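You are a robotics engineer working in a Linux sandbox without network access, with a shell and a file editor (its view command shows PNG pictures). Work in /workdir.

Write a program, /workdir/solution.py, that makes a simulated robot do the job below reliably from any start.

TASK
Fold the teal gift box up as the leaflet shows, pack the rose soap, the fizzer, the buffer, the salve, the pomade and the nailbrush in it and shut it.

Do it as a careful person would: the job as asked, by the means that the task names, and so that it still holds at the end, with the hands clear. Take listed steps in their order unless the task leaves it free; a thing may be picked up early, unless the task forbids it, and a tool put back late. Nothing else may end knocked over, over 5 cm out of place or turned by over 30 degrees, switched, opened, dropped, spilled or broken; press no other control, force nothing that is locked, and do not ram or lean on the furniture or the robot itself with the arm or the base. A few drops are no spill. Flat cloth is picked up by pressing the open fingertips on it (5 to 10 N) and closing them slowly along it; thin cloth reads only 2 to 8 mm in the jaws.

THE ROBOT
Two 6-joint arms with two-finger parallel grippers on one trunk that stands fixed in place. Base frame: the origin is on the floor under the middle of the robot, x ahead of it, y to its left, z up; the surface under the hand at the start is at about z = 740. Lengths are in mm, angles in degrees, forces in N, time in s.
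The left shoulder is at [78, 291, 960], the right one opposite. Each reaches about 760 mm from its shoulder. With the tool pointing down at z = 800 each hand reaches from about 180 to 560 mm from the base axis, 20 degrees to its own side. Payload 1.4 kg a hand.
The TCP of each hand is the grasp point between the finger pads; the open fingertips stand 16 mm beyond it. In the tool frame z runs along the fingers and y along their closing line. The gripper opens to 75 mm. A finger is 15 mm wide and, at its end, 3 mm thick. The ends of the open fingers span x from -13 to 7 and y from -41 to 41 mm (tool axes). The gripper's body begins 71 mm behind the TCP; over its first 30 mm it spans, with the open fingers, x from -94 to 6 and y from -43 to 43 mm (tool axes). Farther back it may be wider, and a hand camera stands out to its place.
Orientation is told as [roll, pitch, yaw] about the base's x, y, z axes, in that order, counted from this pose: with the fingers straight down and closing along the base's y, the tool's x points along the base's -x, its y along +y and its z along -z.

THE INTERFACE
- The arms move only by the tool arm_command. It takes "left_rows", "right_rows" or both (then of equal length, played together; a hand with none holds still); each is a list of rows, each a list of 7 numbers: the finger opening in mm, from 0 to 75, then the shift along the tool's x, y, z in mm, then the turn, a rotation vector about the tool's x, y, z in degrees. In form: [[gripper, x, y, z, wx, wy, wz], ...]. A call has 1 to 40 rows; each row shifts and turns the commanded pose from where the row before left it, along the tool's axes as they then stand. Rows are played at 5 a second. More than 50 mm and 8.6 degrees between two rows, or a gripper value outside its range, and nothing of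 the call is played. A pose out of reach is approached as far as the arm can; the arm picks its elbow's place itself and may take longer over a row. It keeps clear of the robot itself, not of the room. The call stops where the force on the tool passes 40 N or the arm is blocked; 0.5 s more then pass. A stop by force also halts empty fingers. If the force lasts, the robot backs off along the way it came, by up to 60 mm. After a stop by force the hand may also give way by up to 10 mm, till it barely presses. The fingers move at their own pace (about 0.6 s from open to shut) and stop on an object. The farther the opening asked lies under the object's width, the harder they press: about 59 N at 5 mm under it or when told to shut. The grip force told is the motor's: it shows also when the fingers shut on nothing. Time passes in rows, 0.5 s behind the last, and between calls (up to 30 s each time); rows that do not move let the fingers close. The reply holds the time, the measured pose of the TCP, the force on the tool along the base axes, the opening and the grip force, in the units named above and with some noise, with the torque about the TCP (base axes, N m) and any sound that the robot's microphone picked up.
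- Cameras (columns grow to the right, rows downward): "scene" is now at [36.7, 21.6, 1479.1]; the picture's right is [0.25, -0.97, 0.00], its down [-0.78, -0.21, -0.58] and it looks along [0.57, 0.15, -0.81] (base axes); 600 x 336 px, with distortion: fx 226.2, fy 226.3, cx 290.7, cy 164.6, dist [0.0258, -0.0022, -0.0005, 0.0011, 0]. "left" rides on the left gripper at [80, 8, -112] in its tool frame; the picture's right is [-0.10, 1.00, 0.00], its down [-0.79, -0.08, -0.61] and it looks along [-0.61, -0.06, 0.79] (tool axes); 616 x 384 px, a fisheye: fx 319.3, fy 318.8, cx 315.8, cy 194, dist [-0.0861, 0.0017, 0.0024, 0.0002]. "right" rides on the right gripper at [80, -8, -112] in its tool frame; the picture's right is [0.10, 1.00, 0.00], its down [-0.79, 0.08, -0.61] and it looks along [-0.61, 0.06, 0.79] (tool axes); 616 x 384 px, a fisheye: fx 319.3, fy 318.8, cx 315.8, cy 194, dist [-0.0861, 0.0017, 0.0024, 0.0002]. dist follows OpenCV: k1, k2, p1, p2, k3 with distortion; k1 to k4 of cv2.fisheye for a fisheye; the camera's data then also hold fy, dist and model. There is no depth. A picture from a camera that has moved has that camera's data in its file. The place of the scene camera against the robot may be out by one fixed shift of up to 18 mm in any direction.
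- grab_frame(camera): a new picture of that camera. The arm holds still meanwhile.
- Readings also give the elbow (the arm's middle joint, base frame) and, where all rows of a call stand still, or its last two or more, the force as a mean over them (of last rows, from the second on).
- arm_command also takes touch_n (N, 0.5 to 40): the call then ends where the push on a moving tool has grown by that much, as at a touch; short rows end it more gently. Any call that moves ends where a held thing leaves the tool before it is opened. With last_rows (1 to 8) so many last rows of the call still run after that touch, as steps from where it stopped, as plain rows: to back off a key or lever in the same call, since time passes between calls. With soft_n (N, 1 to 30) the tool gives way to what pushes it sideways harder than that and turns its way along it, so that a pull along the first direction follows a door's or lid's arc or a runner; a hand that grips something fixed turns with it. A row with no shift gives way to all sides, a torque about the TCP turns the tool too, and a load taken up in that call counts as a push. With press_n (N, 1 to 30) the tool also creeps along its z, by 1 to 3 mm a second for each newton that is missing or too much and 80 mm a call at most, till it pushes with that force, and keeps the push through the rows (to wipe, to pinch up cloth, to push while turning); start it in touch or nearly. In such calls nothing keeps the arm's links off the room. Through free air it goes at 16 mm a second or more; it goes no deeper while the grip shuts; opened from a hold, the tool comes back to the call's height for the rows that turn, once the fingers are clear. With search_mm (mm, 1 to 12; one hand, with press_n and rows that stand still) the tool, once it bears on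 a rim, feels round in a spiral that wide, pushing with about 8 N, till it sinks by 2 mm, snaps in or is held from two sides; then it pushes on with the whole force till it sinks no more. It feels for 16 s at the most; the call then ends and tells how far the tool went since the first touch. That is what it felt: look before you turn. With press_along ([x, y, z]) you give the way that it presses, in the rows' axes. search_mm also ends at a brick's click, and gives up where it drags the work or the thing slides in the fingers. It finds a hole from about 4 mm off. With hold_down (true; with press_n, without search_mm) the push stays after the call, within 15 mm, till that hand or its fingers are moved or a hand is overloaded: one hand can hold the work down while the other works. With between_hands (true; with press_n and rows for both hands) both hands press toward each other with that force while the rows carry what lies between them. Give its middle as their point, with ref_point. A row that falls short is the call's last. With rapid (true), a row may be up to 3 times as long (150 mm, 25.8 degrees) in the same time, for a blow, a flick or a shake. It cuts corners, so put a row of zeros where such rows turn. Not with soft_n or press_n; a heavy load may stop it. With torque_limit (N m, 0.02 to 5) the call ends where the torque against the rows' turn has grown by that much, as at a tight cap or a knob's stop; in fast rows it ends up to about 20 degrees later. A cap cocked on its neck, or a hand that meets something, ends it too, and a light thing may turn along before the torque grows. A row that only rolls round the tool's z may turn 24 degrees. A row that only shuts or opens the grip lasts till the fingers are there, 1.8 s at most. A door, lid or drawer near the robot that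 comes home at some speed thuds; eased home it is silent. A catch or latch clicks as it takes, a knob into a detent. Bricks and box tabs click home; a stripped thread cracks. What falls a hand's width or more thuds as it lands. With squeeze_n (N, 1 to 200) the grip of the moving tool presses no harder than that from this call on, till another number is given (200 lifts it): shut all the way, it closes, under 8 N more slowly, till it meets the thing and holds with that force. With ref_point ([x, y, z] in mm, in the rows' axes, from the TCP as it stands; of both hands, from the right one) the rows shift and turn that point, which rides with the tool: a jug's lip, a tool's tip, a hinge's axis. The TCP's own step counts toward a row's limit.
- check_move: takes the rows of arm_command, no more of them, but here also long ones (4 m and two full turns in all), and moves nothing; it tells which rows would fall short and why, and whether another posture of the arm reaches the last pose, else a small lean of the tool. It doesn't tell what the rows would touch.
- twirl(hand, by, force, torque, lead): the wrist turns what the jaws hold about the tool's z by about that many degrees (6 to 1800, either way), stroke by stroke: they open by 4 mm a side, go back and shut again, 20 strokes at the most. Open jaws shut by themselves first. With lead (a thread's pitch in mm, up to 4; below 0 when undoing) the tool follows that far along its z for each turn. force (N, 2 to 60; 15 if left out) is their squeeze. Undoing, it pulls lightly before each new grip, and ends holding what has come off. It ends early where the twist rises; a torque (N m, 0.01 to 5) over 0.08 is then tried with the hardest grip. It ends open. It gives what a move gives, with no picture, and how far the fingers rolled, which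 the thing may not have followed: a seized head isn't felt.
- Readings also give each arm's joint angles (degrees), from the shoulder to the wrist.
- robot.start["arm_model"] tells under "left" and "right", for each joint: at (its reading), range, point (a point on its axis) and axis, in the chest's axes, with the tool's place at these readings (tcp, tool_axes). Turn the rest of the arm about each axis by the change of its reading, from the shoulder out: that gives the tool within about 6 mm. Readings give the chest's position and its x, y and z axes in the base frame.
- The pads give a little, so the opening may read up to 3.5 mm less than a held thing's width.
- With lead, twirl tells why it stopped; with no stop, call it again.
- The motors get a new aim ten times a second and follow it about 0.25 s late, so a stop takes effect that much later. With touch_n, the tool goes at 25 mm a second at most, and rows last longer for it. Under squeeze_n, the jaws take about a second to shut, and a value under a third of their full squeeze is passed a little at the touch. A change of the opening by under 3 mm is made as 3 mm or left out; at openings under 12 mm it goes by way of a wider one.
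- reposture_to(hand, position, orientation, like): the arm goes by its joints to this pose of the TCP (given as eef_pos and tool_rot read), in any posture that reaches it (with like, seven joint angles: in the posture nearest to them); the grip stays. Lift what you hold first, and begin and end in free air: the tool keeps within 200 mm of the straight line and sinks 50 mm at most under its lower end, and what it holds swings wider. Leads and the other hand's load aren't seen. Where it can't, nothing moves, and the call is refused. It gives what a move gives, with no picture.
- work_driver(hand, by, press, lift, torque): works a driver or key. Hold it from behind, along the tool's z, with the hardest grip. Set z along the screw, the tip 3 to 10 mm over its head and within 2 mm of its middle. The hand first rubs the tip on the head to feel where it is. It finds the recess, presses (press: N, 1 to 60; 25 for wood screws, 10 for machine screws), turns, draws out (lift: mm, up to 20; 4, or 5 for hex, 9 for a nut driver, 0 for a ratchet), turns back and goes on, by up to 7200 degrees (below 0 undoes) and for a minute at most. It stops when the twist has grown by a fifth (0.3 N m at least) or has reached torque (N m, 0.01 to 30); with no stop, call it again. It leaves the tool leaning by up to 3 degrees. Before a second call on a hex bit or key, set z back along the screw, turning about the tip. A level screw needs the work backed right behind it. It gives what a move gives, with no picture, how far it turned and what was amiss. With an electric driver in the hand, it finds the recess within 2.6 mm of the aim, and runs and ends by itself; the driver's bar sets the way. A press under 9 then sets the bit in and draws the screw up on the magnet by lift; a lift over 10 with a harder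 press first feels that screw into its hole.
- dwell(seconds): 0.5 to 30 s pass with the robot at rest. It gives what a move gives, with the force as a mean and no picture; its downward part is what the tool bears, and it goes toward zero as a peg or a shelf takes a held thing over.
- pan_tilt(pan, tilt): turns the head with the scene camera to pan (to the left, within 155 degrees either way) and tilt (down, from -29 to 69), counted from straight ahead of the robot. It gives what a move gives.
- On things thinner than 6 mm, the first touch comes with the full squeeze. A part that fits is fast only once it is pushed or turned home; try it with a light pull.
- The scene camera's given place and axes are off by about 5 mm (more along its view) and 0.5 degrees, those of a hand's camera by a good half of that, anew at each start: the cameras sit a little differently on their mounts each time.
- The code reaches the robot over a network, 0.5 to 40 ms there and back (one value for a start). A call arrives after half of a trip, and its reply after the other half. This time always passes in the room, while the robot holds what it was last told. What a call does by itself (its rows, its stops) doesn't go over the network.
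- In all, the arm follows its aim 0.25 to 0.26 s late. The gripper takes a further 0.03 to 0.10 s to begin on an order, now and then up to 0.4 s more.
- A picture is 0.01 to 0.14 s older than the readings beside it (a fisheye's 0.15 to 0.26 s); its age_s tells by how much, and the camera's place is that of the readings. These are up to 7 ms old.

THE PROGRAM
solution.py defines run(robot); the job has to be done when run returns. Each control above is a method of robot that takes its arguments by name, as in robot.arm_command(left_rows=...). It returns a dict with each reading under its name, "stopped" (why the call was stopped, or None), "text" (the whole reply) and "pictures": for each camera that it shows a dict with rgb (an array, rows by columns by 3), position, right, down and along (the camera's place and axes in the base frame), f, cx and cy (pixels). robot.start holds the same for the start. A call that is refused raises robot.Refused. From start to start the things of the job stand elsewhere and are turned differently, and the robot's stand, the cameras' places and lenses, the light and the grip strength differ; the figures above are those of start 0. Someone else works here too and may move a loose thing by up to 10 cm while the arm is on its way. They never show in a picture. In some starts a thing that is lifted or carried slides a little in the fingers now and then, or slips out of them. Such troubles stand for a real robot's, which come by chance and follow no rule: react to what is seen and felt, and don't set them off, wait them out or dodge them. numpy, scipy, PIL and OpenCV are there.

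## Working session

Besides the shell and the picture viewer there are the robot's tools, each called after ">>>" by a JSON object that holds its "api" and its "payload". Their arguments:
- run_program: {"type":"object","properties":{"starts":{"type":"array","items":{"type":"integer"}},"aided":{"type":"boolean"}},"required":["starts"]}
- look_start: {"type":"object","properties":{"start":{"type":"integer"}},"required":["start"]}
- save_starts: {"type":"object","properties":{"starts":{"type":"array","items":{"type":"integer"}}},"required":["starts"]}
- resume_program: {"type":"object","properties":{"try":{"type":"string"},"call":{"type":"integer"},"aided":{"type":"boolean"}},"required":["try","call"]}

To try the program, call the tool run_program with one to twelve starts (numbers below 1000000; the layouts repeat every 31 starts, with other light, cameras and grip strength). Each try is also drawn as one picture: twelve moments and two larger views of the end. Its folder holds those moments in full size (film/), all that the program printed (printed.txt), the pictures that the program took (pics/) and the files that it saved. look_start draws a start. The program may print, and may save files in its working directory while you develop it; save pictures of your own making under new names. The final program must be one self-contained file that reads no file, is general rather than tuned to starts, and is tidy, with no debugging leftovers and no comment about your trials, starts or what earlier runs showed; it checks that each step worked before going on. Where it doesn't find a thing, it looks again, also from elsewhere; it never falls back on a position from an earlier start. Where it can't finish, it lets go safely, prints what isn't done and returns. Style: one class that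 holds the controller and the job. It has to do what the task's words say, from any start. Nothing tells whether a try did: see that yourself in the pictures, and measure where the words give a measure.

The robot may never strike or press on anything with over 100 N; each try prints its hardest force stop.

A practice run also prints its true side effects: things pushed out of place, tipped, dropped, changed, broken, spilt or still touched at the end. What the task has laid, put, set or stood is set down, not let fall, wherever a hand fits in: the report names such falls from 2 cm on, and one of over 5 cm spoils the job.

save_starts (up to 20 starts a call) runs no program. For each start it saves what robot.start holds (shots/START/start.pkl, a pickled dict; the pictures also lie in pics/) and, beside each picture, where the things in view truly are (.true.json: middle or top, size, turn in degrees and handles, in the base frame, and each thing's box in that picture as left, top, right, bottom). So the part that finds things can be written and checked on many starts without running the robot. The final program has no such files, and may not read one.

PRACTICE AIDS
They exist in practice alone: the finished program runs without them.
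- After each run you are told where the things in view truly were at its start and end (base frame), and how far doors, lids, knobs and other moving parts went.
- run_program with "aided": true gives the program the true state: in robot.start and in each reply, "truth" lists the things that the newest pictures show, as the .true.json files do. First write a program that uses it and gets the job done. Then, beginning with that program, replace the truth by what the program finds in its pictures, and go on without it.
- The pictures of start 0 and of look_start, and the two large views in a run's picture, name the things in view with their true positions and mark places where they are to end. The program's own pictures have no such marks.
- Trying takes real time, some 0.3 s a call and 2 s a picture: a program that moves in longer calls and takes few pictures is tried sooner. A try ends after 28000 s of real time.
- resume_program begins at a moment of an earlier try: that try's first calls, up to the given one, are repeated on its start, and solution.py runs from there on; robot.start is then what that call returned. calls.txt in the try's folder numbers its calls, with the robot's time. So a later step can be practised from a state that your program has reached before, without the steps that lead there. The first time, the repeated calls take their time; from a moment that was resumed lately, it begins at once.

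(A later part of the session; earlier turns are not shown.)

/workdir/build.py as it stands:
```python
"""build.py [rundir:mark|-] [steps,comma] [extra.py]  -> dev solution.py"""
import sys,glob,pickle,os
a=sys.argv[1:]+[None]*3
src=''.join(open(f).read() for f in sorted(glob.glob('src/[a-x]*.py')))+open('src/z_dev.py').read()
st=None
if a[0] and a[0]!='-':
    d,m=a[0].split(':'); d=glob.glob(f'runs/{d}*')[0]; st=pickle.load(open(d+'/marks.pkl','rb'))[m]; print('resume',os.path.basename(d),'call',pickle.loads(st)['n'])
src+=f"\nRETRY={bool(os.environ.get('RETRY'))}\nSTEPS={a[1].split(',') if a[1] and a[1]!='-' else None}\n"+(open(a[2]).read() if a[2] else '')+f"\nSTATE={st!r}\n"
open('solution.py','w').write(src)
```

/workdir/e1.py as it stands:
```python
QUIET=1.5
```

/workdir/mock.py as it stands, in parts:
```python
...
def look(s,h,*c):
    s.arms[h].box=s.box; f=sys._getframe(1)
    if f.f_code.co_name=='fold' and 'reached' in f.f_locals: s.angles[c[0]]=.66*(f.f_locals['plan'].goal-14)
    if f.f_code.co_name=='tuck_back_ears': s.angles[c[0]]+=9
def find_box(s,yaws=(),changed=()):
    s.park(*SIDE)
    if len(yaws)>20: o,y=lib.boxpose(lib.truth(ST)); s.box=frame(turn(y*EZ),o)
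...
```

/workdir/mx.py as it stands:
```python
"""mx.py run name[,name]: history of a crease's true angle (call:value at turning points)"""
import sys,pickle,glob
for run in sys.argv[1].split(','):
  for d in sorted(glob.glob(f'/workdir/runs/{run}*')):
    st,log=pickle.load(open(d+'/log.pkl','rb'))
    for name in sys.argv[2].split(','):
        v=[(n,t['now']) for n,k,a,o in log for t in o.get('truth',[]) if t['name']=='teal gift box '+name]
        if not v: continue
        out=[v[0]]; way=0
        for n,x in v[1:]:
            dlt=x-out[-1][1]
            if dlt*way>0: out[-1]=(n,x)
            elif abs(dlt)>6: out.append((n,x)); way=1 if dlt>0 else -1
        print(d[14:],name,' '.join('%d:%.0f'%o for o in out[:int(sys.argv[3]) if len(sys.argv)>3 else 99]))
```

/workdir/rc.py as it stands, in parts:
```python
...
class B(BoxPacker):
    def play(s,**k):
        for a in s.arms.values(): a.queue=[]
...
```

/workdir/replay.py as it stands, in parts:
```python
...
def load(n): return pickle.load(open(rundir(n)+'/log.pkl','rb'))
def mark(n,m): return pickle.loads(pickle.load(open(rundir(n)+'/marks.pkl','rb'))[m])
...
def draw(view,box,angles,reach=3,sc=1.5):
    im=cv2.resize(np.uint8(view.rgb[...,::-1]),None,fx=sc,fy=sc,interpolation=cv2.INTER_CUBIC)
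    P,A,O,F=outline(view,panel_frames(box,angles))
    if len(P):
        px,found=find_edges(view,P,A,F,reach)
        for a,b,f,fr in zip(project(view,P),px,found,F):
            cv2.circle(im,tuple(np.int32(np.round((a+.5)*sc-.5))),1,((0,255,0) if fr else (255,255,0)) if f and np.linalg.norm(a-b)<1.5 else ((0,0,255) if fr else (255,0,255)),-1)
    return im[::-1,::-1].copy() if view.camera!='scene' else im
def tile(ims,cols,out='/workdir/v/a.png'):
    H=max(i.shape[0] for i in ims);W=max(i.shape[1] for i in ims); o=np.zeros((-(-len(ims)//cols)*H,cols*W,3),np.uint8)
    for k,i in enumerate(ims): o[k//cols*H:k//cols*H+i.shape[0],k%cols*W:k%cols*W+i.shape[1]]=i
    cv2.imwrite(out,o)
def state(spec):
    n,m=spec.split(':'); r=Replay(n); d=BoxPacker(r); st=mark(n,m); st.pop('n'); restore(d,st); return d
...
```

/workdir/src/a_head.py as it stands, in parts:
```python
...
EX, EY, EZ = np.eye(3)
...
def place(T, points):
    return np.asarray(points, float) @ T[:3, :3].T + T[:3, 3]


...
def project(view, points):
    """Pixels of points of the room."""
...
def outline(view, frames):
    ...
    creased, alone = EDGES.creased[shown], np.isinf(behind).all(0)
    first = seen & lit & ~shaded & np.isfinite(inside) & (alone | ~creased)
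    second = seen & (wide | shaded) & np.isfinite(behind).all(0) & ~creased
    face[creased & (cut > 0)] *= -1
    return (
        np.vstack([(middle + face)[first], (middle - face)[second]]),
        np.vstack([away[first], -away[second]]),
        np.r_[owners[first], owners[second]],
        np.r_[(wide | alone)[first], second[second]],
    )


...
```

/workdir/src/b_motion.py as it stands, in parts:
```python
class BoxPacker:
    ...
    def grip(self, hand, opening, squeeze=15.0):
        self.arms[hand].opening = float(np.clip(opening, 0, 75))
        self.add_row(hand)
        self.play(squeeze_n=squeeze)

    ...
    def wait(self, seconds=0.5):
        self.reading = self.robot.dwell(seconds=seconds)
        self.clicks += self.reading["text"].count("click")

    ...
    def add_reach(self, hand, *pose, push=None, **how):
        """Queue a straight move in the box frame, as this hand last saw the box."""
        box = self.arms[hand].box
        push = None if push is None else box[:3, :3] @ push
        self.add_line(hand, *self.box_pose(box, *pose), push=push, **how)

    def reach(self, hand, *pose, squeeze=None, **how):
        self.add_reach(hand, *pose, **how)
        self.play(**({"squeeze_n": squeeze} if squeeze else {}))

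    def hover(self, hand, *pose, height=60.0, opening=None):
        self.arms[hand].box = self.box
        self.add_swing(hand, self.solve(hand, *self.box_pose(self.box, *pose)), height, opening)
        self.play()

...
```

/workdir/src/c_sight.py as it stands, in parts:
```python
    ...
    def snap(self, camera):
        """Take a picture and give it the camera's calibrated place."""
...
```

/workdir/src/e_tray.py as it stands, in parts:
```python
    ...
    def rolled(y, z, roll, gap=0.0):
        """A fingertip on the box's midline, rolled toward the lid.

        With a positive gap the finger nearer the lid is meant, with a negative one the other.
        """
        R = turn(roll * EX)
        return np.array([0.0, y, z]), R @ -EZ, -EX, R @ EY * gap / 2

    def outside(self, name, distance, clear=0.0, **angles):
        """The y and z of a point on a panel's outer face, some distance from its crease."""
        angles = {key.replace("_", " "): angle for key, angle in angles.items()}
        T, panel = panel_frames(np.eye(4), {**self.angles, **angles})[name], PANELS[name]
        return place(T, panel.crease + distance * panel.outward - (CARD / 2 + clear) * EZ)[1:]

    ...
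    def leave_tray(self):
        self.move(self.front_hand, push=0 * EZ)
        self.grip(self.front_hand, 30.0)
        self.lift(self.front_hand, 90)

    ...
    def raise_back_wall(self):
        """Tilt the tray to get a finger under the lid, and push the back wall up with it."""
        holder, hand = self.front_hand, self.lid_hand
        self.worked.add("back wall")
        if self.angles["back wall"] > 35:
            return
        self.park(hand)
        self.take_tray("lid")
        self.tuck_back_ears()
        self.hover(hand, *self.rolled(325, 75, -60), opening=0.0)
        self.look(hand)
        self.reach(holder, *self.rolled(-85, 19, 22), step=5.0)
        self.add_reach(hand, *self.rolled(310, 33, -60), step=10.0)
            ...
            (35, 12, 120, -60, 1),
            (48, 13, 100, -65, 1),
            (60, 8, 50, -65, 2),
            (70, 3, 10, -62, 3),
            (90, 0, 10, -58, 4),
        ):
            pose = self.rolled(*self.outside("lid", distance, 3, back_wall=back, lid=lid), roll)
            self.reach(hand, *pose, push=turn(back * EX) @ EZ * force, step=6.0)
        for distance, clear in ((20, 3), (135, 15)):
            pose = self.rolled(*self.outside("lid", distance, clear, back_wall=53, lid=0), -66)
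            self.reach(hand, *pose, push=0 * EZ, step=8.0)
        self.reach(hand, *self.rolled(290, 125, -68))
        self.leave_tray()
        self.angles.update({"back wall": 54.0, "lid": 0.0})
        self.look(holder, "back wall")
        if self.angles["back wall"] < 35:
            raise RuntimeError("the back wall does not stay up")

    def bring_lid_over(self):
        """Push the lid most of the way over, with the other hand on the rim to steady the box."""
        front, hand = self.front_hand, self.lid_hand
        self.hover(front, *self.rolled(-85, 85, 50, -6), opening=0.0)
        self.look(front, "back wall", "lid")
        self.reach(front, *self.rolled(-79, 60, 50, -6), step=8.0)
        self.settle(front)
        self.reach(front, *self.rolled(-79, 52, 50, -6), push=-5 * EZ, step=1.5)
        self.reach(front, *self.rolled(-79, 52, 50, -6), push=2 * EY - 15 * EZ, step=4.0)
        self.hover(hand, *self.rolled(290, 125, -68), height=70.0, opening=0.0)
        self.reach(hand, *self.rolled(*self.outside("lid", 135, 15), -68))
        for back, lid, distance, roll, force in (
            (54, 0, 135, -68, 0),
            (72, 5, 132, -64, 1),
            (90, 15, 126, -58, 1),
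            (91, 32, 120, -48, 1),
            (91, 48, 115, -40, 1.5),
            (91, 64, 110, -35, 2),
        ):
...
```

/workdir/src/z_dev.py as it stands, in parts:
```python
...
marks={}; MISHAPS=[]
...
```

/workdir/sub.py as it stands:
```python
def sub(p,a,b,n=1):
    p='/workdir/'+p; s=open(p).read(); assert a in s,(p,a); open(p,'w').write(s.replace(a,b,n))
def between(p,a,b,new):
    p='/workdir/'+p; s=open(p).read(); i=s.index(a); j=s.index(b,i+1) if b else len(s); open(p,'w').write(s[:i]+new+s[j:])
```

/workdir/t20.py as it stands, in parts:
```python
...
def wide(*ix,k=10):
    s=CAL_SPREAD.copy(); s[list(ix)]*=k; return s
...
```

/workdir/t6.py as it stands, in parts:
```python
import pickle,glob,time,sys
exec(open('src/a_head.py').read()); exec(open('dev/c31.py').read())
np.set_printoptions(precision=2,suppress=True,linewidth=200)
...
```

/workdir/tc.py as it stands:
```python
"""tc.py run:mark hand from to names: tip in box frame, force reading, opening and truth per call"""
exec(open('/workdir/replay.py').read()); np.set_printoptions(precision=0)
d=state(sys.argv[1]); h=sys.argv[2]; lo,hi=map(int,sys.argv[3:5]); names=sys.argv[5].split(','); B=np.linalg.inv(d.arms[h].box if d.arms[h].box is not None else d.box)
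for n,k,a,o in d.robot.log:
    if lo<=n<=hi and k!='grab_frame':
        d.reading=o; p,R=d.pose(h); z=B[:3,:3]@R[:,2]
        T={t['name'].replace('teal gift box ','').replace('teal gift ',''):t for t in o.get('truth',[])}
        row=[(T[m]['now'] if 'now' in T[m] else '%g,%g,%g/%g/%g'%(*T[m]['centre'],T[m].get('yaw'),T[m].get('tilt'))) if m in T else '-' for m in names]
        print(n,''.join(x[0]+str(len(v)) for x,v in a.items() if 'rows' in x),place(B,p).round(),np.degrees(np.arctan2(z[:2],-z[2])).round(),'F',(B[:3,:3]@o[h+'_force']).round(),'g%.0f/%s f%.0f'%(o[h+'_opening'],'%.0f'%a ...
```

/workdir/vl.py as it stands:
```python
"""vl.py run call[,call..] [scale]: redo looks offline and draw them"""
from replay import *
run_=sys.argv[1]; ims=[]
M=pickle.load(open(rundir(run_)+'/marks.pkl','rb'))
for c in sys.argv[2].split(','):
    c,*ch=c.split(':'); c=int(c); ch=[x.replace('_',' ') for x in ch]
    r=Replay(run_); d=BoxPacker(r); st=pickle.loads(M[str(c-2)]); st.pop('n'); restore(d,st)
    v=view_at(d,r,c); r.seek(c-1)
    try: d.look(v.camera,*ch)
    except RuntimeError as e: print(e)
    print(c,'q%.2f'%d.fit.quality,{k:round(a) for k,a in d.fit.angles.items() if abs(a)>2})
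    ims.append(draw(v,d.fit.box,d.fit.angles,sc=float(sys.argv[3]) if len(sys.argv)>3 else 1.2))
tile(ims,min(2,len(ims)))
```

>>> {"api": "resume_program", "payload": {"try": "076_start31", "call": 501, "aided": true}}

```text
start 31: the program ran to its end; ended at 1179 s after 82 calls; force stops 0; side effects: none; picture: runs/080_start31/film.png
truly, at the start (base frame, mm): teal gift box middle [359.0, 27.0, 741.0], turned -3.0 degrees; rose soap middle [613.0, -288.0, 750.0], turned -164.0 degrees; teal gift box inside top [359.0, 28.0, 743.0], turned -3.0 degrees; fizzer middle [375.0, -283.0, 750.0], turned 110.0 degrees; buffer middle [538.0, 491.0, 750.0], turned -153.0 degrees; salve middle [450.0, -396.0, 749.0], turned -7.0 degrees; pomade middle [365.0, 473.0, 749.0], turned -169.0 degrees; nailbrush middle [549.0, 362.0, 750.0], turned -120.0 degrees; teal gift box lid flap middle [375.0, 330.0, 741.0], turned to 0.0 degrees (shut 90.0, open 0.0); teal gift box left lid wing middle [260.0, 243.0, 741.0], turned to 0.0 degrees (shut 90.0, open 0.0); teal gift box lid middle [370.0, 234.0, 741.0], turned to 0.0 degrees (shut 90.0, open 0.0); teal gift box inner wall middle [351.0, -135.0, 741.0], turned to -0.0 degrees (shut 90.0, open 0.0); teal gift box wall top middle [352.0, -107.0, 741.0], turned to -0.0 degrees (shut 90.0, open 0.0); teal gift box left back ear middle [244.0, 139.0, 741.0], turned to 0.0 degrees (shut 90.0, open 0.0); teal gift box right lid wing middle [481.0, 231.0, 741.0], turned to 0.0 degrees (shut 90.0, open 0.0); teal gift box front wall middle [354.0, -79.0, 741.0], turned to -0.0 degrees (shut 90.0, open 0.0)
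truly, at the end (base frame, mm): teal gift box middle [372.0, 1.0, 742.0], turned 0.0 degrees; rose soap middle [530.0, -264.0, 750.0], turned -180.0 degrees; teal gift box inside top [372.0, 3.0, 743.0], turned 0.0 degrees; fizzer middle [375.0, -283.0, 750.0], turned 110.0 degrees; buffer middle [476.0, 398.0, 750.0], turned -179.0 degrees; salve middle [450.0, -396.0, 749.0], turned -7.0 degrees; pomade middle [365.0, 473.0, 749.0], turned -169.0 degrees; nailbrush middle [491.0, 474.0, 750.0], turned -150.0 degrees; teal gift box wall top middle [372.0, -78.0, 791.0], turned to 81.5 degrees (shut 90.0, open 0.0); teal gift box inner wall middle [372.0, -74.0, 767.0], turned to 97.6 degrees (shut 90.0, open 0.0); teal gift box front wall middle [372.0, -81.0, 766.0], turned to 89.5 degrees (shut 90.0, open 0.0); teal gift box right front ear middle [440.0, -77.0, 767.0], turned to 89.6 degrees (shut 90.0, open 0.0); teal gift box left front ear middle [305.0, -78.0, 767.0], turned to 89.6 degrees (shut 90.0, open 0.0); teal gift box right side middle [469.0, 2.0, 766.0], turned to 88.9 degrees (shut 90.0, open 0.0); teal gift box left side middle [275.0, 0.0, 766.0], turned to 88.9 degrees (shut 90.0, open 0.0); teal gift box right back ear middle [441.0, 86.0, 766.0], turned to 77.0 degrees (shut 90.0, open 0.0)
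truly, parts that move: teal gift box lid flap turns from 90 (shut) to 0 (open) degrees: 0 at the start, 0 to 0.1 on the way, 0.1 at the end; teal gift box left lid wing turns from 90 (shut) to 0 (open) degrees: 0 at the start, 0 to 0.1 on the way, 0.1 at the end; teal gift box lid turns from 90 (shut) to 0 (open) degrees: 0 at the start, 0 to 0 on the way, 0 at the end; teal gift box inner wall turns from 90 (shut) to 0 (open) degrees: -0 at the start, -0 to 127.9 on the way, 97.6 at the end; teal gift box wall top turns from 90 (shut) to 0 (open) degrees: -0 at the start, -0 to 83.2 on the way, 81.5 at the end; teal gift box left back ear turns from 90 (shut) to 0 (open) degrees: 0 at the start, 0 to 81.3 on the way, 81.3 at the end; teal gift box right lid wing turns from 90 (shut) to 0 (open) degrees: 0 at the start, 0 to 0 on the way, 0 at the end; teal gift box front wall turns from 90 (shut) to 0 (open) degrees: -0 at the start, -0 to 94.5 on the way, 89.5 at the end
ear=107
 . 546 roll_in r at 0 -49 50 e 0 3 2 F -0 0 -21 g39/38 f1 inner wall=97 far front ear=106 near front ear=106
 . 548 roll_in r at 0 -50 48 e 0 3 0 F -0 -0 -21 g39/37 f1 inner wall=99 near wall=86 front wall=91 far front ear=104
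 . 550 roll_in r at 1 -55 10 e 1 3 -1 F -0 -0 -3 g31/31 f3 inner wall=127 rim=17 far front ear=90 near front ear=90
 . 551 roll_in r at 1 -85 7 e 1 -2 -3 F -0 1 -1 g26/20 f30 rim=26
 . 552 roll_in r at 2 -87 6 e 2 -4 -4 F -0 0 -0 g19/14 f24 rim=40 near wall=87
 . 553 roll_in r at 2 -88 5 e 2 -5 -5 F 0 1 1 g10/9 f20 inner wall=124 rim=53
 . 554 roll_in r at 2 -87 5 e 2 -4 -5 F 0 1 1 g9/5 f35 inner wall=122 rim=58
 . 555 grip r at 2 -87 5 e 2 -4 -5 F 0 1 1 g9/0 f35 
 . 557 lock_tabs l at -15 31 90 e 1 1 1 F -0 1 2 g0/0 f17 far wall=88
 . 558 lock_tabs l at -62 -76 80 e 2 -0 2 F -0 -1 -3 g0/0 f17 
 . 559 lock_tabs l at -63 -77 64 e 1 0 1 F -0 -2 -3 g0/0 f18 
 . 560 lock_tabs l at -65 -77 61 e -1 0 -2 F -1 -0 -0 g0/0 f17 
 . 561 lock_tabs l at -64 -77 63 e 0 -0 0 F -0 1 2 g0/0 f17 
 . 562 lock_tabs l at -66 -74 55 e -2 3 -1 F -0 -1 -6 g0/0 f17 
 . 563 grip r at 2 -85 6 e 3 -2 -4 F 0 -0 0 g14/13 f2 inner wall=118 rim=56
 . 564 grip r at 3 -86 6 e 3 -3 -4 F 0 0 0 g9/0 f30 inner wall=121 rim=58
 . 565 lock_tabs l at -65 -74 55 e -1 3 1 F -0 -1 -17 g0/0 f18 
 . 567 grip r at 3 -85 6 e 3 -2 -4 F 0 -0 0 g13/13 f2 inner wall=115 rim=60
 . 568 grip r at 3 -86 6 e 3 -3 -4 F 0 0 0 g9/0 f12 inner wall=116 rim=63
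 . 569 lock_tabs l at -65 -73 54 e -1 4 -0 F -0 -1 -22 g0/0 f17 
 . 571 grip r at 3 -85 6 e 3 -2 -4 F 0 -0 1 g13/13 f0 inner wall=106 rim=70
 . 572 grip r at 3 -87 6 e 3 -4 -4 F 0 0 0 g9/0 f6 box=372,0,y1,t0 inner wall=110 near wall=88
 . 573 lock_tabs l at -67 -72 48 e -3 5 -6 F -1 0 -25 g0/0 f17 rim=72
  !! 575 heard: click, click | stops so far: 1, the hardest at 40 N
 . 575 grip r at 3 -86 6 e 3 -3 -4 F 0 0 1 g13/13 f0 inner wall=97 rim=82
 . 576 grip r at 3 -86 5 e 3 -3 -5 F 0 0 1 g9/0 f5 
 . 577 lock_tabs l at -66 -71 48 e -2 5 -6 F -1 0 -28 g0/0 f17 
 . 579 lock_tabs l at -66 -74 52 e -2 3 -2 F 0 -1 -1 g0/0 f18 front wall=90
 . 580 lock_tabs l at -59 -20 110 e 1 -0 0 F -0 1 2 g0/0 f17 
 . 581 grip r at 2 -87 5 e 2 -4 -5 F 0 0 1 g40/40 f0 
 . 583 lock_tabs r at 3 -87 82 e 3 -4 -3 F 0 0 3 g40/40 f0 
== end 583
mishaps []
last {'box': array([372.,   0.,   1.,   0.]), 'near back ear': 81, 'near wall': 88, 'far back ear': 77, 'far wall': 88, 'near front ear': 90, 'far front ear': 90, 'inner wall': 97, 'front wall': 90, 'rim': 82}
```

```bash
cd /workdir && python3 - <<'E'
from sub import *
f='src/e_tray.py'
between(f,'''        for force in (15, 20, 24, 27, 30, 33, 33):''','''        else:
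            raise RuntimeError("the tabs''','''        for force in (15, 19, 22, 24, 26, 28, 30, 31, 32, 32):
            self.grip(hand, 0.0, 8.0)
            self.reach(presser, [-64, -78, 54], *slant, push=-force * EZ, step=3.0)
            self.wait()
            self.grip(hand, 13.0)
            if self.clicks >= 2:
                break
''')
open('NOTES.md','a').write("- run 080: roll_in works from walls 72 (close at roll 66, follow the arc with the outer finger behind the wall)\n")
E
RETRY=1 python3 build.py 080_start31:end near_wing+ e1.py
```

```text
resume 080_start31 call 583
```

>>> {"api": "resume_program", "payload": {"try": "080_start31", "call": 583, "aided": true}}

```text
start 31: the program ran to its end; ended at 1696 s after 308 calls; force stops 0; side effects: none; picture: runs/081_start31/film.png
truly, at the start (base frame, mm): teal gift box middle [359.0, 27.0, 741.0], turned -3.0 degrees; rose soap middle [613.0, -288.0, 750.0], turned -164.0 degrees; teal gift box inside top [359.0, 28.0, 743.0], turned -3.0 degrees; fizzer middle [375.0, -283.0, 750.0], turned 110.0 degrees; buffer middle [538.0, 491.0, 750.0], turned -153.0 degrees; salve middle [450.0, -396.0, 749.0], turned -7.0 degrees; pomade middle [365.0, 473.0, 749.0], turned -169.0 degrees; nailbrush middle [549.0, 362.0, 750.0], turned -120.0 degrees; teal gift box lid flap middle [375.0, 330.0, 741.0], turned to 0.0 degrees (shut 90.0, open 0.0); teal gift box left lid wing middle [260.0, 243.0, 741.0], turned to 0.0 degrees (shut 90.0, open 0.0); teal gift box lid middle [370.0, 234.0, 741.0], turned to 0.0 degrees (shut 90.0, open 0.0); teal gift box inner wall middle [351.0, -135.0, 741.0], turned to -0.0 degrees (shut 90.0, open 0.0); teal gift box wall top middle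 [352.0, -107.0, 741.0], turned to -0.0 degrees (shut 90.0, open 0.0); teal gift box left back ear middle [244.0, 139.0, 741.0], turned to 0.0 degrees (shut 90.0, open 0.0); teal gift box right lid wing middle [481.0, 231.0, 741.0], turned to 0.0 degrees (shut 90.0, open 0.0); teal gift box front wall middle [354.0, -79.0, 741.0], turned to -0.0 degrees (shut 90.0, open 0.0)
truly, at the end (base frame, mm): teal gift box middle [394.0, -73.0, 741.0], turned 0.0 degrees; rose soap middle [530.0, -264.0, 750.0], turned -180.0 degrees; teal gift box inside top [394.0, -71.0, 743.0], turned 0.0 degrees; fizzer middle [375.0, -283.0, 750.0], turned 110.0 degrees; buffer middle [476.0, 398.0, 750.0], turned -179.0 degrees; salve middle [450.0, -396.0, 749.0], turned -7.0 degrees; pomade middle [365.0, 473.0, 749.0], turned -169.0 degrees; nailbrush middle [491.0, 474.0, 750.0], turned -150.0 degrees; teal gift box lid flap middle [394.0, 178.0, 870.0], turned to 62.7 degrees (shut 90.0, open 0.0); teal gift box left lid wing middle [302.0, 108.0, 826.0], turned to 90.2 degrees (shut 90.0, open 0.0); teal gift box left front ear middle [327.0, -151.0, 767.0], turned to 89.6 degrees (shut 90.0, open 0.0); teal gift box wall top middle [394.0, -151.0, 791.0], turned to 78.0 degrees (shut 90.0, open 0.0)
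truly, parts that move: teal gift box lid flap turns from 90 (shut) to 0 (open) degrees: 0 at the start, 0 to 119 on the way, 62.7 at the end; teal gift box left lid wing turns from 90 (shut) to 0 (open) degrees: 0 at the start, 0 to 161.3 on the way, 90.2 at the end; teal gift box lid turns from 90 (shut) to 0 (open) degrees: 0 at the start, -0.4 to 13.2 on the way, -0 at the end; teal gift box inner wall turns from 90 (shut) to 0 (open) degrees: -0 at the start, -0 to 127.9 on the way, 101 at the end; teal gift box wall top turns from 90 (shut) to 0 (open) degrees: -0 at the start, -0 to 83.2 on the way, 78 at the end; teal gift box left back ear turns from 90 (shut) to 0 (open) degrees: 0 at the start, 0 to 172 on the way, 92.8 at the end; teal gift box right lid wing turns from 90 (shut) to 0 (open) degrees: 0 at the start, 0 to 162.3 on the way, 91.9 at the end; teal gift box front wall turns from 90 (shut) to 0 (open) degrees: -0 at the start, -0 to 94.5 on the way, 89.5 at the end

== near_wing 583 -1(0) 21(21) 24(21)@615q0.75 42(40) 67(66) 85(85) 90(90)
== far_wing 671 -1(0) 30(28) 49(48) 73(72) 88(88) 92(92)
== flap 748 -0(0) 28(27)L 64(63)
== back_wall 779 76(77) 91(92) 81(81) 93(93) 32(48)
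 MISHAP 826 the back wall does not stay up [('raise_back_wall', 1459)]
 F395,-78/-0@841q0.67
 MISHAP 841 the box cannot be found [('find_box', 1878), ('find_box', 947)]
 F395,-78/-0@856q0.64
 MISHAP 856 the box cannot be found [('find_box', 1878), ('find_box', 947)]
 F395,-78/-0@871q0.65
 MISHAP 871 the box cannot be found [('find_box', 1878), ('find_box', 947)]
 F395,-78/-0@886q0.66
 MISHAP 886 the box cannot be found [('find_box', 1878), ('find_box', 947)]

FAILED 891 RuntimeError('the box cannot be found') [('attempt', 1805), ('find_box', 1878), ('find_box', 947)]
mishaps [(826, 'the back wall does not stay up'), (841, 'the box cannot be found'), (856, 'the box cannot be found'), (871, 'the box cannot be found'), (886, 'the box cannot be found')]
last {'box': array([395., -72.,   0.,   1.]), 'rim': 78, 'inner wall': 100, 'front wall': 90, 'far front ear': 90, 'near front ear': 90, 'far wall': 89, 'near wall': 89, 'far back ear': 92, 'near back ear': 93, 'near wing': 90, 'far wing': 92, 'flap': 63, 'lid': 1, 'back wall': 48}
```

```bash
cd /workdir && cat > vf.py <<'E'
"""vf.py run mark[:crease..] [scale]: redo find_box offline from a mark and draw the first picture"""
from replay import *
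c,*ch=sys.argv[2].split(':'); ch=[x.replace('_',' ') for x in ch]
d=state(sys.argv[1]+':'+c); d.park=lambda *h:None; views=[]; snap=d.snap
def sn(cam):
    if views: raise RuntimeError('first view failed')
    views.append(snap(cam)); return views[-1]
d.snap=sn
try: d.find_box(changed=ch)
except RuntimeError as e: print(e)
print('q%.2f'%d.fit.quality,d.fit.box[:3,3],{k:round(a) for k,a in d.fit.angles.items() if abs(a)>2})
im=draw(views[0],d.fit.box,d.fit.angles,2,4); c=project(views[0],place(d.fit.box,[0,70,30]))*4; x,y=int(c[0]),int(c[1])
cv2.imwrite('/workdir/v/b.png',im[max(y-250,0):y+250,max(x-380,0):x+380])
E
python3 vl.py 081_start31 826:back_wall 1.3; python3 -c "
import pickle
print(list(pickle.load(open('runs/081_start31/marks.pkl','rb')))[-8:])"; python3 vf.py 081_start31 831:back_wall; python3 -c "
from replay import *
tile([cv2.imread('v/a.png'),cv2.imread('v/b.png')],2)"
```

```text
826 q0.96 {'front wall': 89, 'rim': 89, 'inner wall': 90, 'back wall': 32, 'flap': 63, 'near wall': 89, 'near front ear': 90, 'near back ear': 95, 'near wing': 89, 'far wall': 89, 'far front ear': 90, 'far back ear': 94, 'far wing': 91}
['799', '803', '807', '824', '831', '846', '861', '876']Traceback (most recent call last):
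  File "/workdir/vf.py", line 9, in <module>
    try: d.find_box(changed=ch)
         ~~~~~~~~~~^^^^^^^^^^^^
  File "<string>", line 935, in find_box
  File "/workdir/vf.py", line 7, in sn
    views.append(snap(cam)); return views[-1]
                 ~~~~^^^^^
  File "<string>", line 854, in snap
KeyError: 'scene'
```

View /workdir/v/a.png

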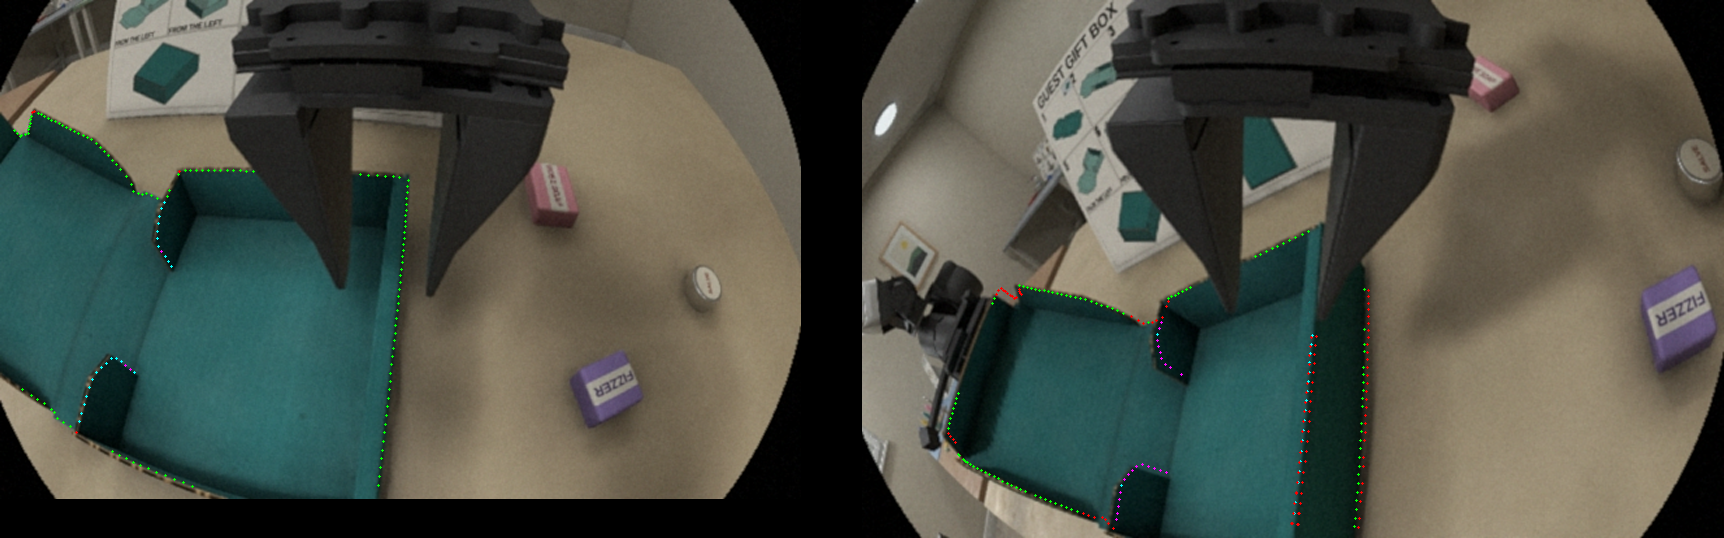

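```bash
cd /workdir && sed -i 's/^d=state(sys.argv\[1\]+.:.+c); /d=state(sys.argv[1]+":"+c); d.robot.seek(int(c)); /' vf.py && python3 vf.py 081_start31 831:back_wall; python3 tc.py 081_start31:824 left 809 826 "back wall,lid,lid flap,left back ear,box"; python3 mx.py 061,063,066 "back wall,lid"
```

```text
first view failed
q0.67 [395.3 -79.2 740. ] {'front wall': 89, 'rim': 89, 'inner wall': 90, 'back wall': 32, 'flap': 63, 'near wall': 90, 'near front ear': 90, 'near back ear': 95, 'near wing': 89, 'far wall': 90, 'far front ear': 90, 'far back ear': 94, 'far wing': 91}
810 r9 [  0. 326.  75.] [ -0. -60.] F [-3. -2.  1.] g0/ f45 - -0.4 62.7 - 390,-83,772/1/20
811 l12 [  0. 239.  33.] [ -0. -60.] F [ 3.  2. -1.] g0/0 f45 - -0.4 62.7 - 390,-83,772/1/20
812 l9r9 [ -1. 235.  71.] [ -1. -60.] F [-0.  0. -2.] g0/0 f46 - 11.6 62.7 - 394,-70,751/0/3
813 r4 [ -1. 235.  71.] [ -1. -60.] F [ 2.  2. -3.] g0/ f45 - 12.3 62.7 - 394,-71,745/0/3
814 l9 [ -1. 206. 112.] [ -0. -60.] F [ 4.  3. -4.] g0/0 f46 - 13.2 62.7 - 394,-72,745/0/3
815 l7 [  0. 167. 123.] [  0. -65.] F [-0.  1. -0.] g0/0 f45 - 12.1 62.7 - 394,-72,745/0/3
816 l9 [ -1. 127.  94.] [ -1. -66.] F [0. 3. 2.] g0/0 f45 58.5 8.7 - - 395,-72,745/0/2
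817 l7 [ -0. 104.  60.] [ -1. -63.] F [-4.  5.  3.] g0/0 f46 69.1 2.3 - 92.8 395,-72,745/0/2
818 l4 [-2. 84. 59.] [ -1. -58.] F [-1.  3. -3.] g0/0 f45 90.4 0.9 - 92.8 395,-72,745/0/2
819 l6 [ -0. 127.  50.] [  0. -65.] F [ 0. -0. -1.] g0/0 f45 48.2 0.6 - 92.8 395,-72,744/0/1
820 l15 [  1. 204. 137.] [  0. -65.] F [-0. -1. -2.] g0/0 f45 - 1.2 62.7 - 395,-72,743/0/1
821 l6 [  1. 288. 127.] [ -0. -68.] F [-4. -3.  1.] g0/0 f45 - 0.0 62.7 - 395,-72,742/0/1
822 r4 [  0. 289. 126.] [ -0. -68.] F [-4. -3.  1.] g0/ f45 - 0.0 62.7 - 394,-73,742/0/0
823 r1 [  0. 289. 126.] [ -0. -68.] F [-3. -2.  1.] g0/ f46 - -0.0 62.7 - 394,-73,741/0/0
824 r7 [  0. 289. 126.] [ -0. -68.] F [-3. -3.  0.] g0/ f45 - -0.0 62.7 - 394,-73,741/0/0
825  [  0. 289. 126.] [ -0. -68.] F [-4. -3.  1.] g0/ f46 - -0.0 62.7 - 394,-73,741/0/0
061_start31 back wall 878:-0 916:91 923:54
061_start31 lid 881:0 911:13 923:-0
063_start31 back wall 934:42 947:91 964:57
063_start31 lid 932:0 946:16 953:4 956:12 968:4
066_start31 back wall 826:-0 869:91 870:50 890:91
066_start31 lid 826:0 865:13 870:1 888:48 894:36
```

View /workdir/v/b.png

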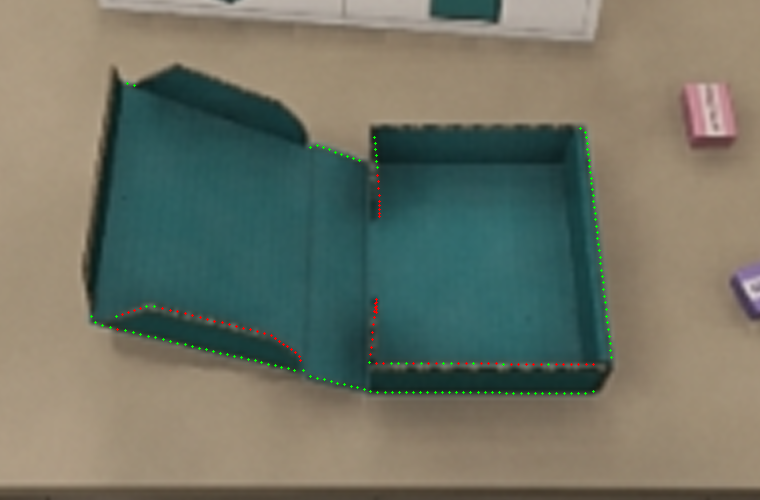

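```bash
cd /workdir && python3 - <<'E'
from sub import *
sub('src/a_head.py','np.r_[(wide | alone)[first], second[second]]','np.r_[(wide | alone)[first], wide[second]]')
f='src/e_tray.py'
sub(f,'''        if self.angles["back wall"] > 35:''','''        if self.angles["back wall"] > 20:''')
between(f,'''        for distance, clear in ((20, 3), (135, 15)):''','''    def bring_lid_over''','''        for back, distance, clear in ((50, 20, 3), (34, 60, 3), (26, 135, 10), (26, 195, 20)):
            pose = self.rolled(*self.outside("lid", distance, clear, back_wall=back, lid=0), -68)
            self.add_reach(hand, *pose, push=0 * EZ, step=8.0)
        self.play()
        self.leave_tray()
        self.angles.update({"back wall": 34.0, "lid": 0.0})
        self.look(holder, "back wall")
        if self.angles["back wall"] <= 20:
            raise RuntimeError("the back wall does not stay up")

''')
sub(f,'''        self.hover(hand, *self.rolled(290, 125, -68), height=70.0, opening=0.0)
''','''        self.hover(hand, *self.rolled(*self.outside("lid", 195, 20), -68), opening=0.0)
''')
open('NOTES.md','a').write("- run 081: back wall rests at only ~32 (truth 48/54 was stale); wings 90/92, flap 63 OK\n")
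E
python3 vf.py 081_start31 831:back_wall; python3 vf.py 077_start31 536:front_wall;  cat rc.py; cat mock.py
```

```text
q0.99 [395.3 -79.3 740. ] {'front wall': 90, 'rim': 90, 'inner wall': 90, 'back wall': 32, 'flap': 63, 'near wall': 90, 'near front ear': 90, 'near back ear': 95, 'near wing': 89, 'far wall': 89, 'far front ear': 90, 'far back ear': 94, 'far wing': 91}
"""rc.py run: redo the calibration offline"""
exec(open('/workdir/replay.py').read())
r=Replay(sys.argv[1]); ims=[]; Q=[]
class B(BoxPacker):
    def play(s,**k):
        for a in s.arms.values(): a.queue=[]
    def park(s,*h): pass
    def add_swing(s,*h,**k): pass
    def snap(s,c):
        r.i=next(i for i in range(r.i,len(r.log)) if r.log[i][2].get('camera')==c); i=r.i; v=super().snap(c)
        if c!='scene':
            J=[np.array(r.log[k][3][c+'_joint angles']) for k in (i-2,i-1)]
            Q.append((r.log[i][0],v.joints,np.delete(J[1]-J[0],2)))
        return v
    def calibrate_arm(s,h):
        ims.clear(); Q.clear(); F.clear(); ok=super().calibrate_arm(h); m=s.misfit[21:].reshape(-1,6); print(h,ok,np.linalg.norm(m,axis=1),s.arms[h].cal)
        if h==(sys.argv+['right'])[2]:
            tile(ims,4)
            for q,e,f in zip(Q,m,F): print(q[0],q[1].round(),q[2],e,f)
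        return ok
f0=fit_box; F=[]
def fit_box(view,*a):
    f=f0(view,*a)
    if view.fisheye: F.append('%.2f/%d'%(f.quality,f.support)); ims.append(draw(view,f.box,f.angles,sc=.55))
    return f
B(r).calibrate()
"""kinematic dry run of solution.py; vision is stubbed"""
import sys,io,contextlib,pickle,numpy as np
g={}; exec(compile(open(__import__('os').environ.get('SOL','solution.py')).read(),'solution.py','exec'),g); globals().update({k:v for k,v in g.items() if not k.startswith('__')})
import lib
ST=int(sys.argv[1]) if len(sys.argv)>1 else 31
JOINT_STIFFNESS[:]=1e9; JOINT_FRICTION[:]=1e-6
R0=np.diag([-1.,1,-1]); D=[]; msgs=[]
class Mock:
    mock=True
    class Refused(Exception): pass
    def __init__(s):
        s.start=pickle.loads(STATE)['reading'] if STATE else lib.start(ST); s.L={**s.start,'text':'time','truth':[],'stopped':None}
        s.T={h:(np.array(s.L[h+'_eef_pos']),lib.rpy(*s.L[h+'_tool_rot'])) for h in SIDE}; s.n=0
    def arm_command(s,left_rows=None,right_rows=None,**k):
        rows={h:r for h,r in (('left',left_rows),('right',right_rows)) if r}; w={}; d=D[0]; s.n+=1
        for i in range(len(left_rows or right_rows)):
            for h,r in rows.items():
                r=r[i]; assert np.linalg.norm(r[1:4])<50 and np.linalg.norm(r[4:])<8.6,r
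                p,R=s.T[h]; p=p+R@r[1:4]; R=R@turn(r[4:]); s.T[h]=p,R; q=inverse_kinematics(h,p,R)
                s.L.update({h+'_eef_pos':list(p),h+'_tool_rot':list(lib.to_rpy(R)),h+'_joint angles':list(np.insert(q,2,0)),h+'_opening':r[0]})
                if joint_margin(q)<3: w[h+' q']=q.round()
            B={h:arm_spheres(h,inverse_kinematics(h,*s.T[h]),d.arms[h].cal,s.L[h+'_opening']) for h in SIDE}
            a,b=B['left'],B['right']; m=(np.linalg.norm(a[:,None,:3]-b[:,:3],axis=2)-a[:,3:]-b[:,3]).min()
            if m<20: w['hands']=round(min(w.get('hands',99),m))
            for h in rows:
                C=B[h]; z=(C[56:,2]-C[56:,3]).min()-740
                if z<22: w[h+' table']=round(min(z,w.get(h+' table',99)))
                C=C[:-6]; z=(np.hypot(np.maximum(C[:,0]-160-d.arms[h].cal[6],0),np.maximum(C[:,2]-893,0))-C[:,3]).min()
                if z<15: w[h+' deck']=round(min(z,w.get(h+' deck',99)))
                fr=panel_frames(d.box,d.angles); T=np.array(list(fr.values()))[EDGES.owners]; Pp=np.einsum('nij,nj->ni',T[:,:3,:3],EDGES.points)+T[:,:3,3]
                Cc=B[h][16:]; dd=np.linalg.norm(Cc[:,None,:3]-Pp,axis=2)-Cc[:,3:]; z=dd.min()
                if z<2 and z<w.get(h+' box',(99,))[0]: i_,j_=np.unravel_index(dd.argmin(),dd.shape); w[h+' box']=(round(z),int(i_+16),list(PANELS)[EDGES.owners[j_]])
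                z=(C[:,0]+C[:,3]).max()
                if z>620 and abs(C[0,1])<150: w[h+' xmax']=round(max(z,w.get(h+' xmax',0)))
            s.L['time']+=.2
        if w:
            f=sys._getframe(); ln=[]
            while f:
                if f.f_code.co_filename=='solution.py' and f.f_code.co_name not in('f','play','run','move','reach'): ln.append(f'{f.f_code.co_name}:{f.f_lineno}'+(' '+f.f_locals['name'] if 'name' in f.f_locals else ''))
                f=f.f_back
            ln=[x for x in ln if not x.startswith(('touch','go_ab','hover','grip'))]; key=(tuple(w),ln[0].split(':')[0])
            if key!=getattr(s,'key',0) and not (key[1] in('pry','pinch','bend_over','take_tray','leave_tray','tuck_back_ears','raise_front_wall','bring_lid_over') and all(k.endswith(('box',' q')) for k in w)): msgs.append(f'c{s.n} {w} {ln[:2]}'.replace('array','').replace("'",''))
            s.key=key
        return dict(s.L)
    def dwell(s,**k):
        n=sys._getframe(3).f_code.co_name
        return {**s.L,**({D[0].front_hand+'_opening':9} if n=='roll_in' else {'text':'time click'})}
    pan_tilt=dwell
def init(s,r):
    BoxPacker.__init__(s,r); D.append(s)
def add_row(s,h):
    if not hasattr(s,'synced'):
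        s.synced=1
        for k,a in s.arms.items(): m.T[k]=a.command=forward_kinematics(k,a.goal)[:2]
    BoxPacker.add_row(s,h)
def look(s,h,*c):
    s.arms[h].box=s.box; f=sys._getframe(1)
    if f.f_code.co_name=='fold' and 'reached' in f.f_locals: s.angles[c[0]]=.66*(f.f_locals['plan'].goal-14)
    if f.f_code.co_name=='tuck_back_ears': s.angles[c[0]]+=9
def find_box(s,yaws=(),changed=()):
    s.park(*SIDE)
    if len(yaws)>20: o,y=lib.boxpose(lib.truth(ST)); s.box=frame(turn(y*EZ),o)
def cal(s,h):
    for q in s.viewpoints(h,12): s.add_swing(h,q); s.play()
    s.park(h); return True
EDGE=[235,285,280,270,215,224,337,275,205,342,285,239,285,200,270,330,290,280,335,295,234,215,285,207,270,287,250,229,340,207,207]
def find_items(s):
    s.park(*SIDE)
    if s.table is None:
        T={**lib.truth(ST%31+31 if ST%31<9 else ST),**lib.truth(ST)}; T.setdefault('pomade',{'centre':[750,245],'yaw':0}); e=EDGE[ST%31]; y=lib.boxpose(T)[0][1]
        room=MAP[::4,::4].reshape(-1,2)
        s.table=SimpleNamespace(edge=e,room=room[(room[:,0]>e+43)&(abs(room[:,1]-y)<590)],stand=np.array([[e+400,y+k] for k in range(-150,100,5) if all(abs(T[i.name]['centre'][1]-y-k)>90 or T[i.name]['centre'][0]<e+350 for i in s.items)]+[[900,0]],float))
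        for i in s.items: i.spot,i.yaw=np.array(T[i.name]['centre'][:2],float),T[i.name]['yaw']
def fetch(s,h,i,spot,yaw=None):
    p=BoxPacker.fetch(s,h,i,spot,yaw)
    if p: print('#',i.name[:3],h[0],i.spot.astype(int),'>',spot.astype(int),'p%.0f'%np.degrees(np.arcsin(-p.take.R[2,0])),'X' if p.span>i.width else '','r%.0f/%.0f'%(p.take.room,p.give.room),end='')
    return p
def rake(s,h,i): print('# RAKE',i.name[:3],end=''); BoxPacker.rake(s,h,i)
Dev.find_items=find_items; Dev.inspect=Dev.check_hold=lambda *a:None; Dev.fetch=fetch; Dev.rake=rake
Dev.in_box=lambda s,h:BoxPacker.in_box(s,h)*(sys._getframe(1).f_code.co_name!='roll_in')
Dev.snap=lambda s,c:None; Dev.__init__=init; Dev.look=look; Dev.find_box=find_box; Dev.calibrate_arm=cal; Dev.add_row=add_row
m=Mock(); out=io.StringIO()
with contextlib.redirect_stdout(out): run(m)
print('\n'.join([l for l in out.getvalue().split('\n') if 'FAIL' in l or '#' in l]+msgs[:int(os.environ.get('N',12))])); print('calls',m.n,'time',round(m.L['time']),'warnings',len(msgs))Traceback (most recent call last):
  File "/workdir/vf.py", line 4, in <module>
    d=state(sys.argv[1]+":"+c); d.robot.seek(int(c)); d.park=lambda *h:None; views=[]; snap=d.snap
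  File "/workdir/replay.py", line 35, in state
    n,m=spec.split(':'); r=Replay(n); d=BoxPacker(r); st=mark(n,m); st.pop('n'); restore(d,st); return d
                                                         ~~~~^^^^^
  File "/workdir/replay.py", line 7, in mark
    def mark(n,m): return pickle.loads(pickle.load(open(rundir(n)+'/marks.pkl','rb'))[m])
                                       ~~~~~~~~~~~~~~~~~~~~~~~~~~~~~~~~~~~~~~~~~~~~~~^^^
KeyError: '536'
```

```bash
cd /workdir && cat > e7.py <<'E'
QUIET=1.5
def lk(d): d.angles['back wall']=33.; d.look(d.front_hand,'back wall')
E
RETRY=1 python3 build.py 081_start31:824 lk,pack,shut e7.py && N=30 python3 mock.py 31
```

```text
resume 081_start31 call 824
== pack 824 z-4 p8 g0/24 f45# buf l [477 392] > [430  28] p8  r19/14 z-4
 z-4 p2 g0/42 f45# pom l [366 466] > [375  33] p2  r20/16 z-4
 z-4 p8 g0/28 f45# nai l [491 464] > [320  27] p8  r20/10 z-4
 z-4 p8 g0/36 f0# fiz r [ 374 -288] > [429 -35] p8  r20/4 z-4
 z-4 p8 g0/34 f0# ros r [ 529 -270] > [375 -29] p8  r20/14 z-4
 z-4 p8 g0/36 f0# sal r [ 451 -402] > [321 -35] p8  r20/4 z-4
c144 {right box: (-4, 16, lid)} [tuck_flap:1526, shut:1542]
c147 {right box: (-7, 32, lid)} [lift:847, tuck_flap:1534]
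calls 149 time 1850 warnings 2
```

>>> {"api": "resume_program", "payload": {"try": "081_start31", "call": 824, "aided": true}}

```text
start 31: the program ran to its end; ended at 2132 s after 296 calls; force stops 0; side effects: none; picture: runs/082_start31/film.png
truly, at the start (base frame, mm): teal gift box middle [359.0, 27.0, 741.0], turned -3.0 degrees; rose soap middle [613.0, -288.0, 750.0], turned -164.0 degrees; teal gift box inside top [359.0, 28.0, 743.0], turned -3.0 degrees; fizzer middle [375.0, -283.0, 750.0], turned 110.0 degrees; buffer middle [538.0, 491.0, 750.0], turned -153.0 degrees; salve middle [450.0, -396.0, 749.0], turned -7.0 degrees; pomade middle [365.0, 473.0, 749.0], turned -169.0 degrees; nailbrush middle [549.0, 362.0, 750.0], turned -120.0 degrees; teal gift box lid flap middle [375.0, 330.0, 741.0], turned to 0.0 degrees (shut 90.0, open 0.0); teal gift box left lid wing middle [260.0, 243.0, 741.0], turned to 0.0 degrees (shut 90.0, open 0.0); teal gift box lid middle [370.0, 234.0, 741.0], turned to 0.0 degrees (shut 90.0, open 0.0); teal gift box inner wall middle [351.0, -135.0, 741.0], turned to -0.0 degrees (shut 90.0, open 0.0); teal gift box wall top middle [352.0, -107.0, 741.0], turned to -0.0 degrees (shut 90.0, open 0.0); teal gift box left back ear middle [244.0, 139.0, 741.0], turned to 0.0 degrees (shut 90.0, open 0.0); teal gift box right lid wing middle [481.0, 231.0, 741.0], turned to 0.0 degrees (shut 90.0, open 0.0); teal gift box front wall middle [354.0, -79.0, 741.0], turned to -0.0 degrees (shut 90.0, open 0.0)
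truly, at the end (base frame, mm): teal gift box middle [383.0, -58.0, 741.0], turned 4.0 degrees; buffer middle [435.0, -25.0, 753.0], turned 94.0 degrees; pomade middle [380.0, -23.0, 752.0], turned 75.0 degrees; nailbrush middle [323.0, -29.0, 753.0], turned 93.0 degrees; teal gift box wall top middle [388.0, -136.0, 791.0], turned to 74.4 degrees (shut 90.0, open 0.0); teal gift box inner wall middle [388.0, -132.0, 768.0], turned to 104.5 degrees (shut 90.0, open 0.0); teal gift box front wall middle [389.0, -139.0, 766.0], turned to 89.7 degrees (shut 90.0, open 0.0); teal gift box lid flap middle [388.0, -128.0, 764.0], turned to 84.9 degrees (shut 90.0, open 0.0); teal gift box lid middle [383.0, -51.0, 787.0], turned to 94.9 degrees (shut 90.0, open 0.0); teal gift box left front ear middle [321.0, -140.0, 766.0], turned to 89.6 degrees (shut 90.0, open 0.0); teal gift box right lid wing middle [474.0, -47.0, 768.0], turned to 91.0 degrees (shut 90.0, open 0.0); teal gift box right side middle [480.0, -51.0, 766.0], turned to 89.7 degrees (shut 90.0, open 0.0); teal gift box left lid wing middle [291.0, -59.0, 768.0], turned to 89.5 degrees (shut 90.0, open 0.0); teal gift box left side middle [287.0, -64.0, 766.0], turned to 89.7 degrees (shut 90.0, open 0.0); teal gift box back wall middle [378.0, 25.0, 766.0], turned to 87.6 degrees (shut 90.0, open 0.0); teal gift box right back ear middle [447.0, 25.0, 766.0], turned to 89.4 degrees (shut 90.0, open 0.0)
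truly, parts that move: teal gift box lid flap turns from 90 (shut) to 0 (open) degrees: 0 at the start, 0 to 119 on the way, 84.9 at the end; teal gift box left lid wing turns from 90 (shut) to 0 (open) degrees: 0 at the start, 0 to 161.3 on the way, 89.5 at the end; teal gift box lid turns from 90 (shut) to 0 (open) degrees: 0 at the start, -0.9 to 95 on the way, 94.9 at the end; teal gift box inner wall turns from 90 (shut) to 0 (open) degrees: -0 at the start, -0 to 104.7 on the way, 104.5 at the end; teal gift box wall top turns from 90 (shut) to 0 (open) degrees: -0 at the start, -0 to 81.6 on the way, 74.4 at the end; teal gift box left back ear turns from 90 (shut) to 0 (open) degrees: 0 at the start, 0 to 172 on the way, 89.4 at the end; teal gift box right lid wing turns from 90 (shut) to 0 (open) degrees: 0 at the start, 0 to 162.3 on the way, 91 at the end; teal gift box front wall turns from 90 (shut) to 0 (open) degrees: -0 at the start, -0 to 90.6 on the way, 89.7 at the end

== lk 824 32(0)
== pack 826 [850 l 0.69 buf-0-0/-1] z-1 p8 g24/24 f13 z+5 [872 l 0.57 buf-2-2/-2]
 [876 l 0.80 pom+1+2] z-1 p2 g41/42 f13 z+4 [898 l 0.73 pom-1+2]
 [902 l 0.80 nai+2+2/2] z-0 p8 g28/28 f8 z+7 [923 l 0.78 nai-2+2/-2]
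 [928 r 0.69 fiz-3+3/0] z+0 p8 g36/36 f14 z+3 [950 r 0.71 fiz-1+0/-3]
 [954 r 0.72 ros-2-2/0] z-1 p8 g34/34 f11 z+5 [979 r 0.75 ros-1-1/-2]
 [983 r 0.65 sal-1+0] z-0 p8 g35/36 f12 z+4 [1006 r 0.63 sal-1-1]

== shut 1008 32(32) -3(0) 64(64) 86(88) 86(84)
 MISHAP 1065 the lid does not stay shut [('shut', 1548)]
 F399,-100/0 87(88) 133(95) 117(95)
 MISHAP 1106 the lid does not come over [('shut', 1541), ('bring_lid_over', 1492)]
 F384,-64/4 87(88) 109(95)== end 1120
mishaps [(1065, 'the lid does not stay shut'), (1106, 'the lid does not come over')]
last {'box': array([383., -58.,   4.,   0.]), 'flap': 85, 'rim': 75, 'inner wall': 104, 'front wall': 90, 'near front ear': 90, 'near wall': 89, 'far wall': 89, 'near back ear': 89, 'far back ear': 89, 'near wing': 90, 'far wing': 92, 'back wall': 88, 'far front ear': 90, 'lid': 95}
```

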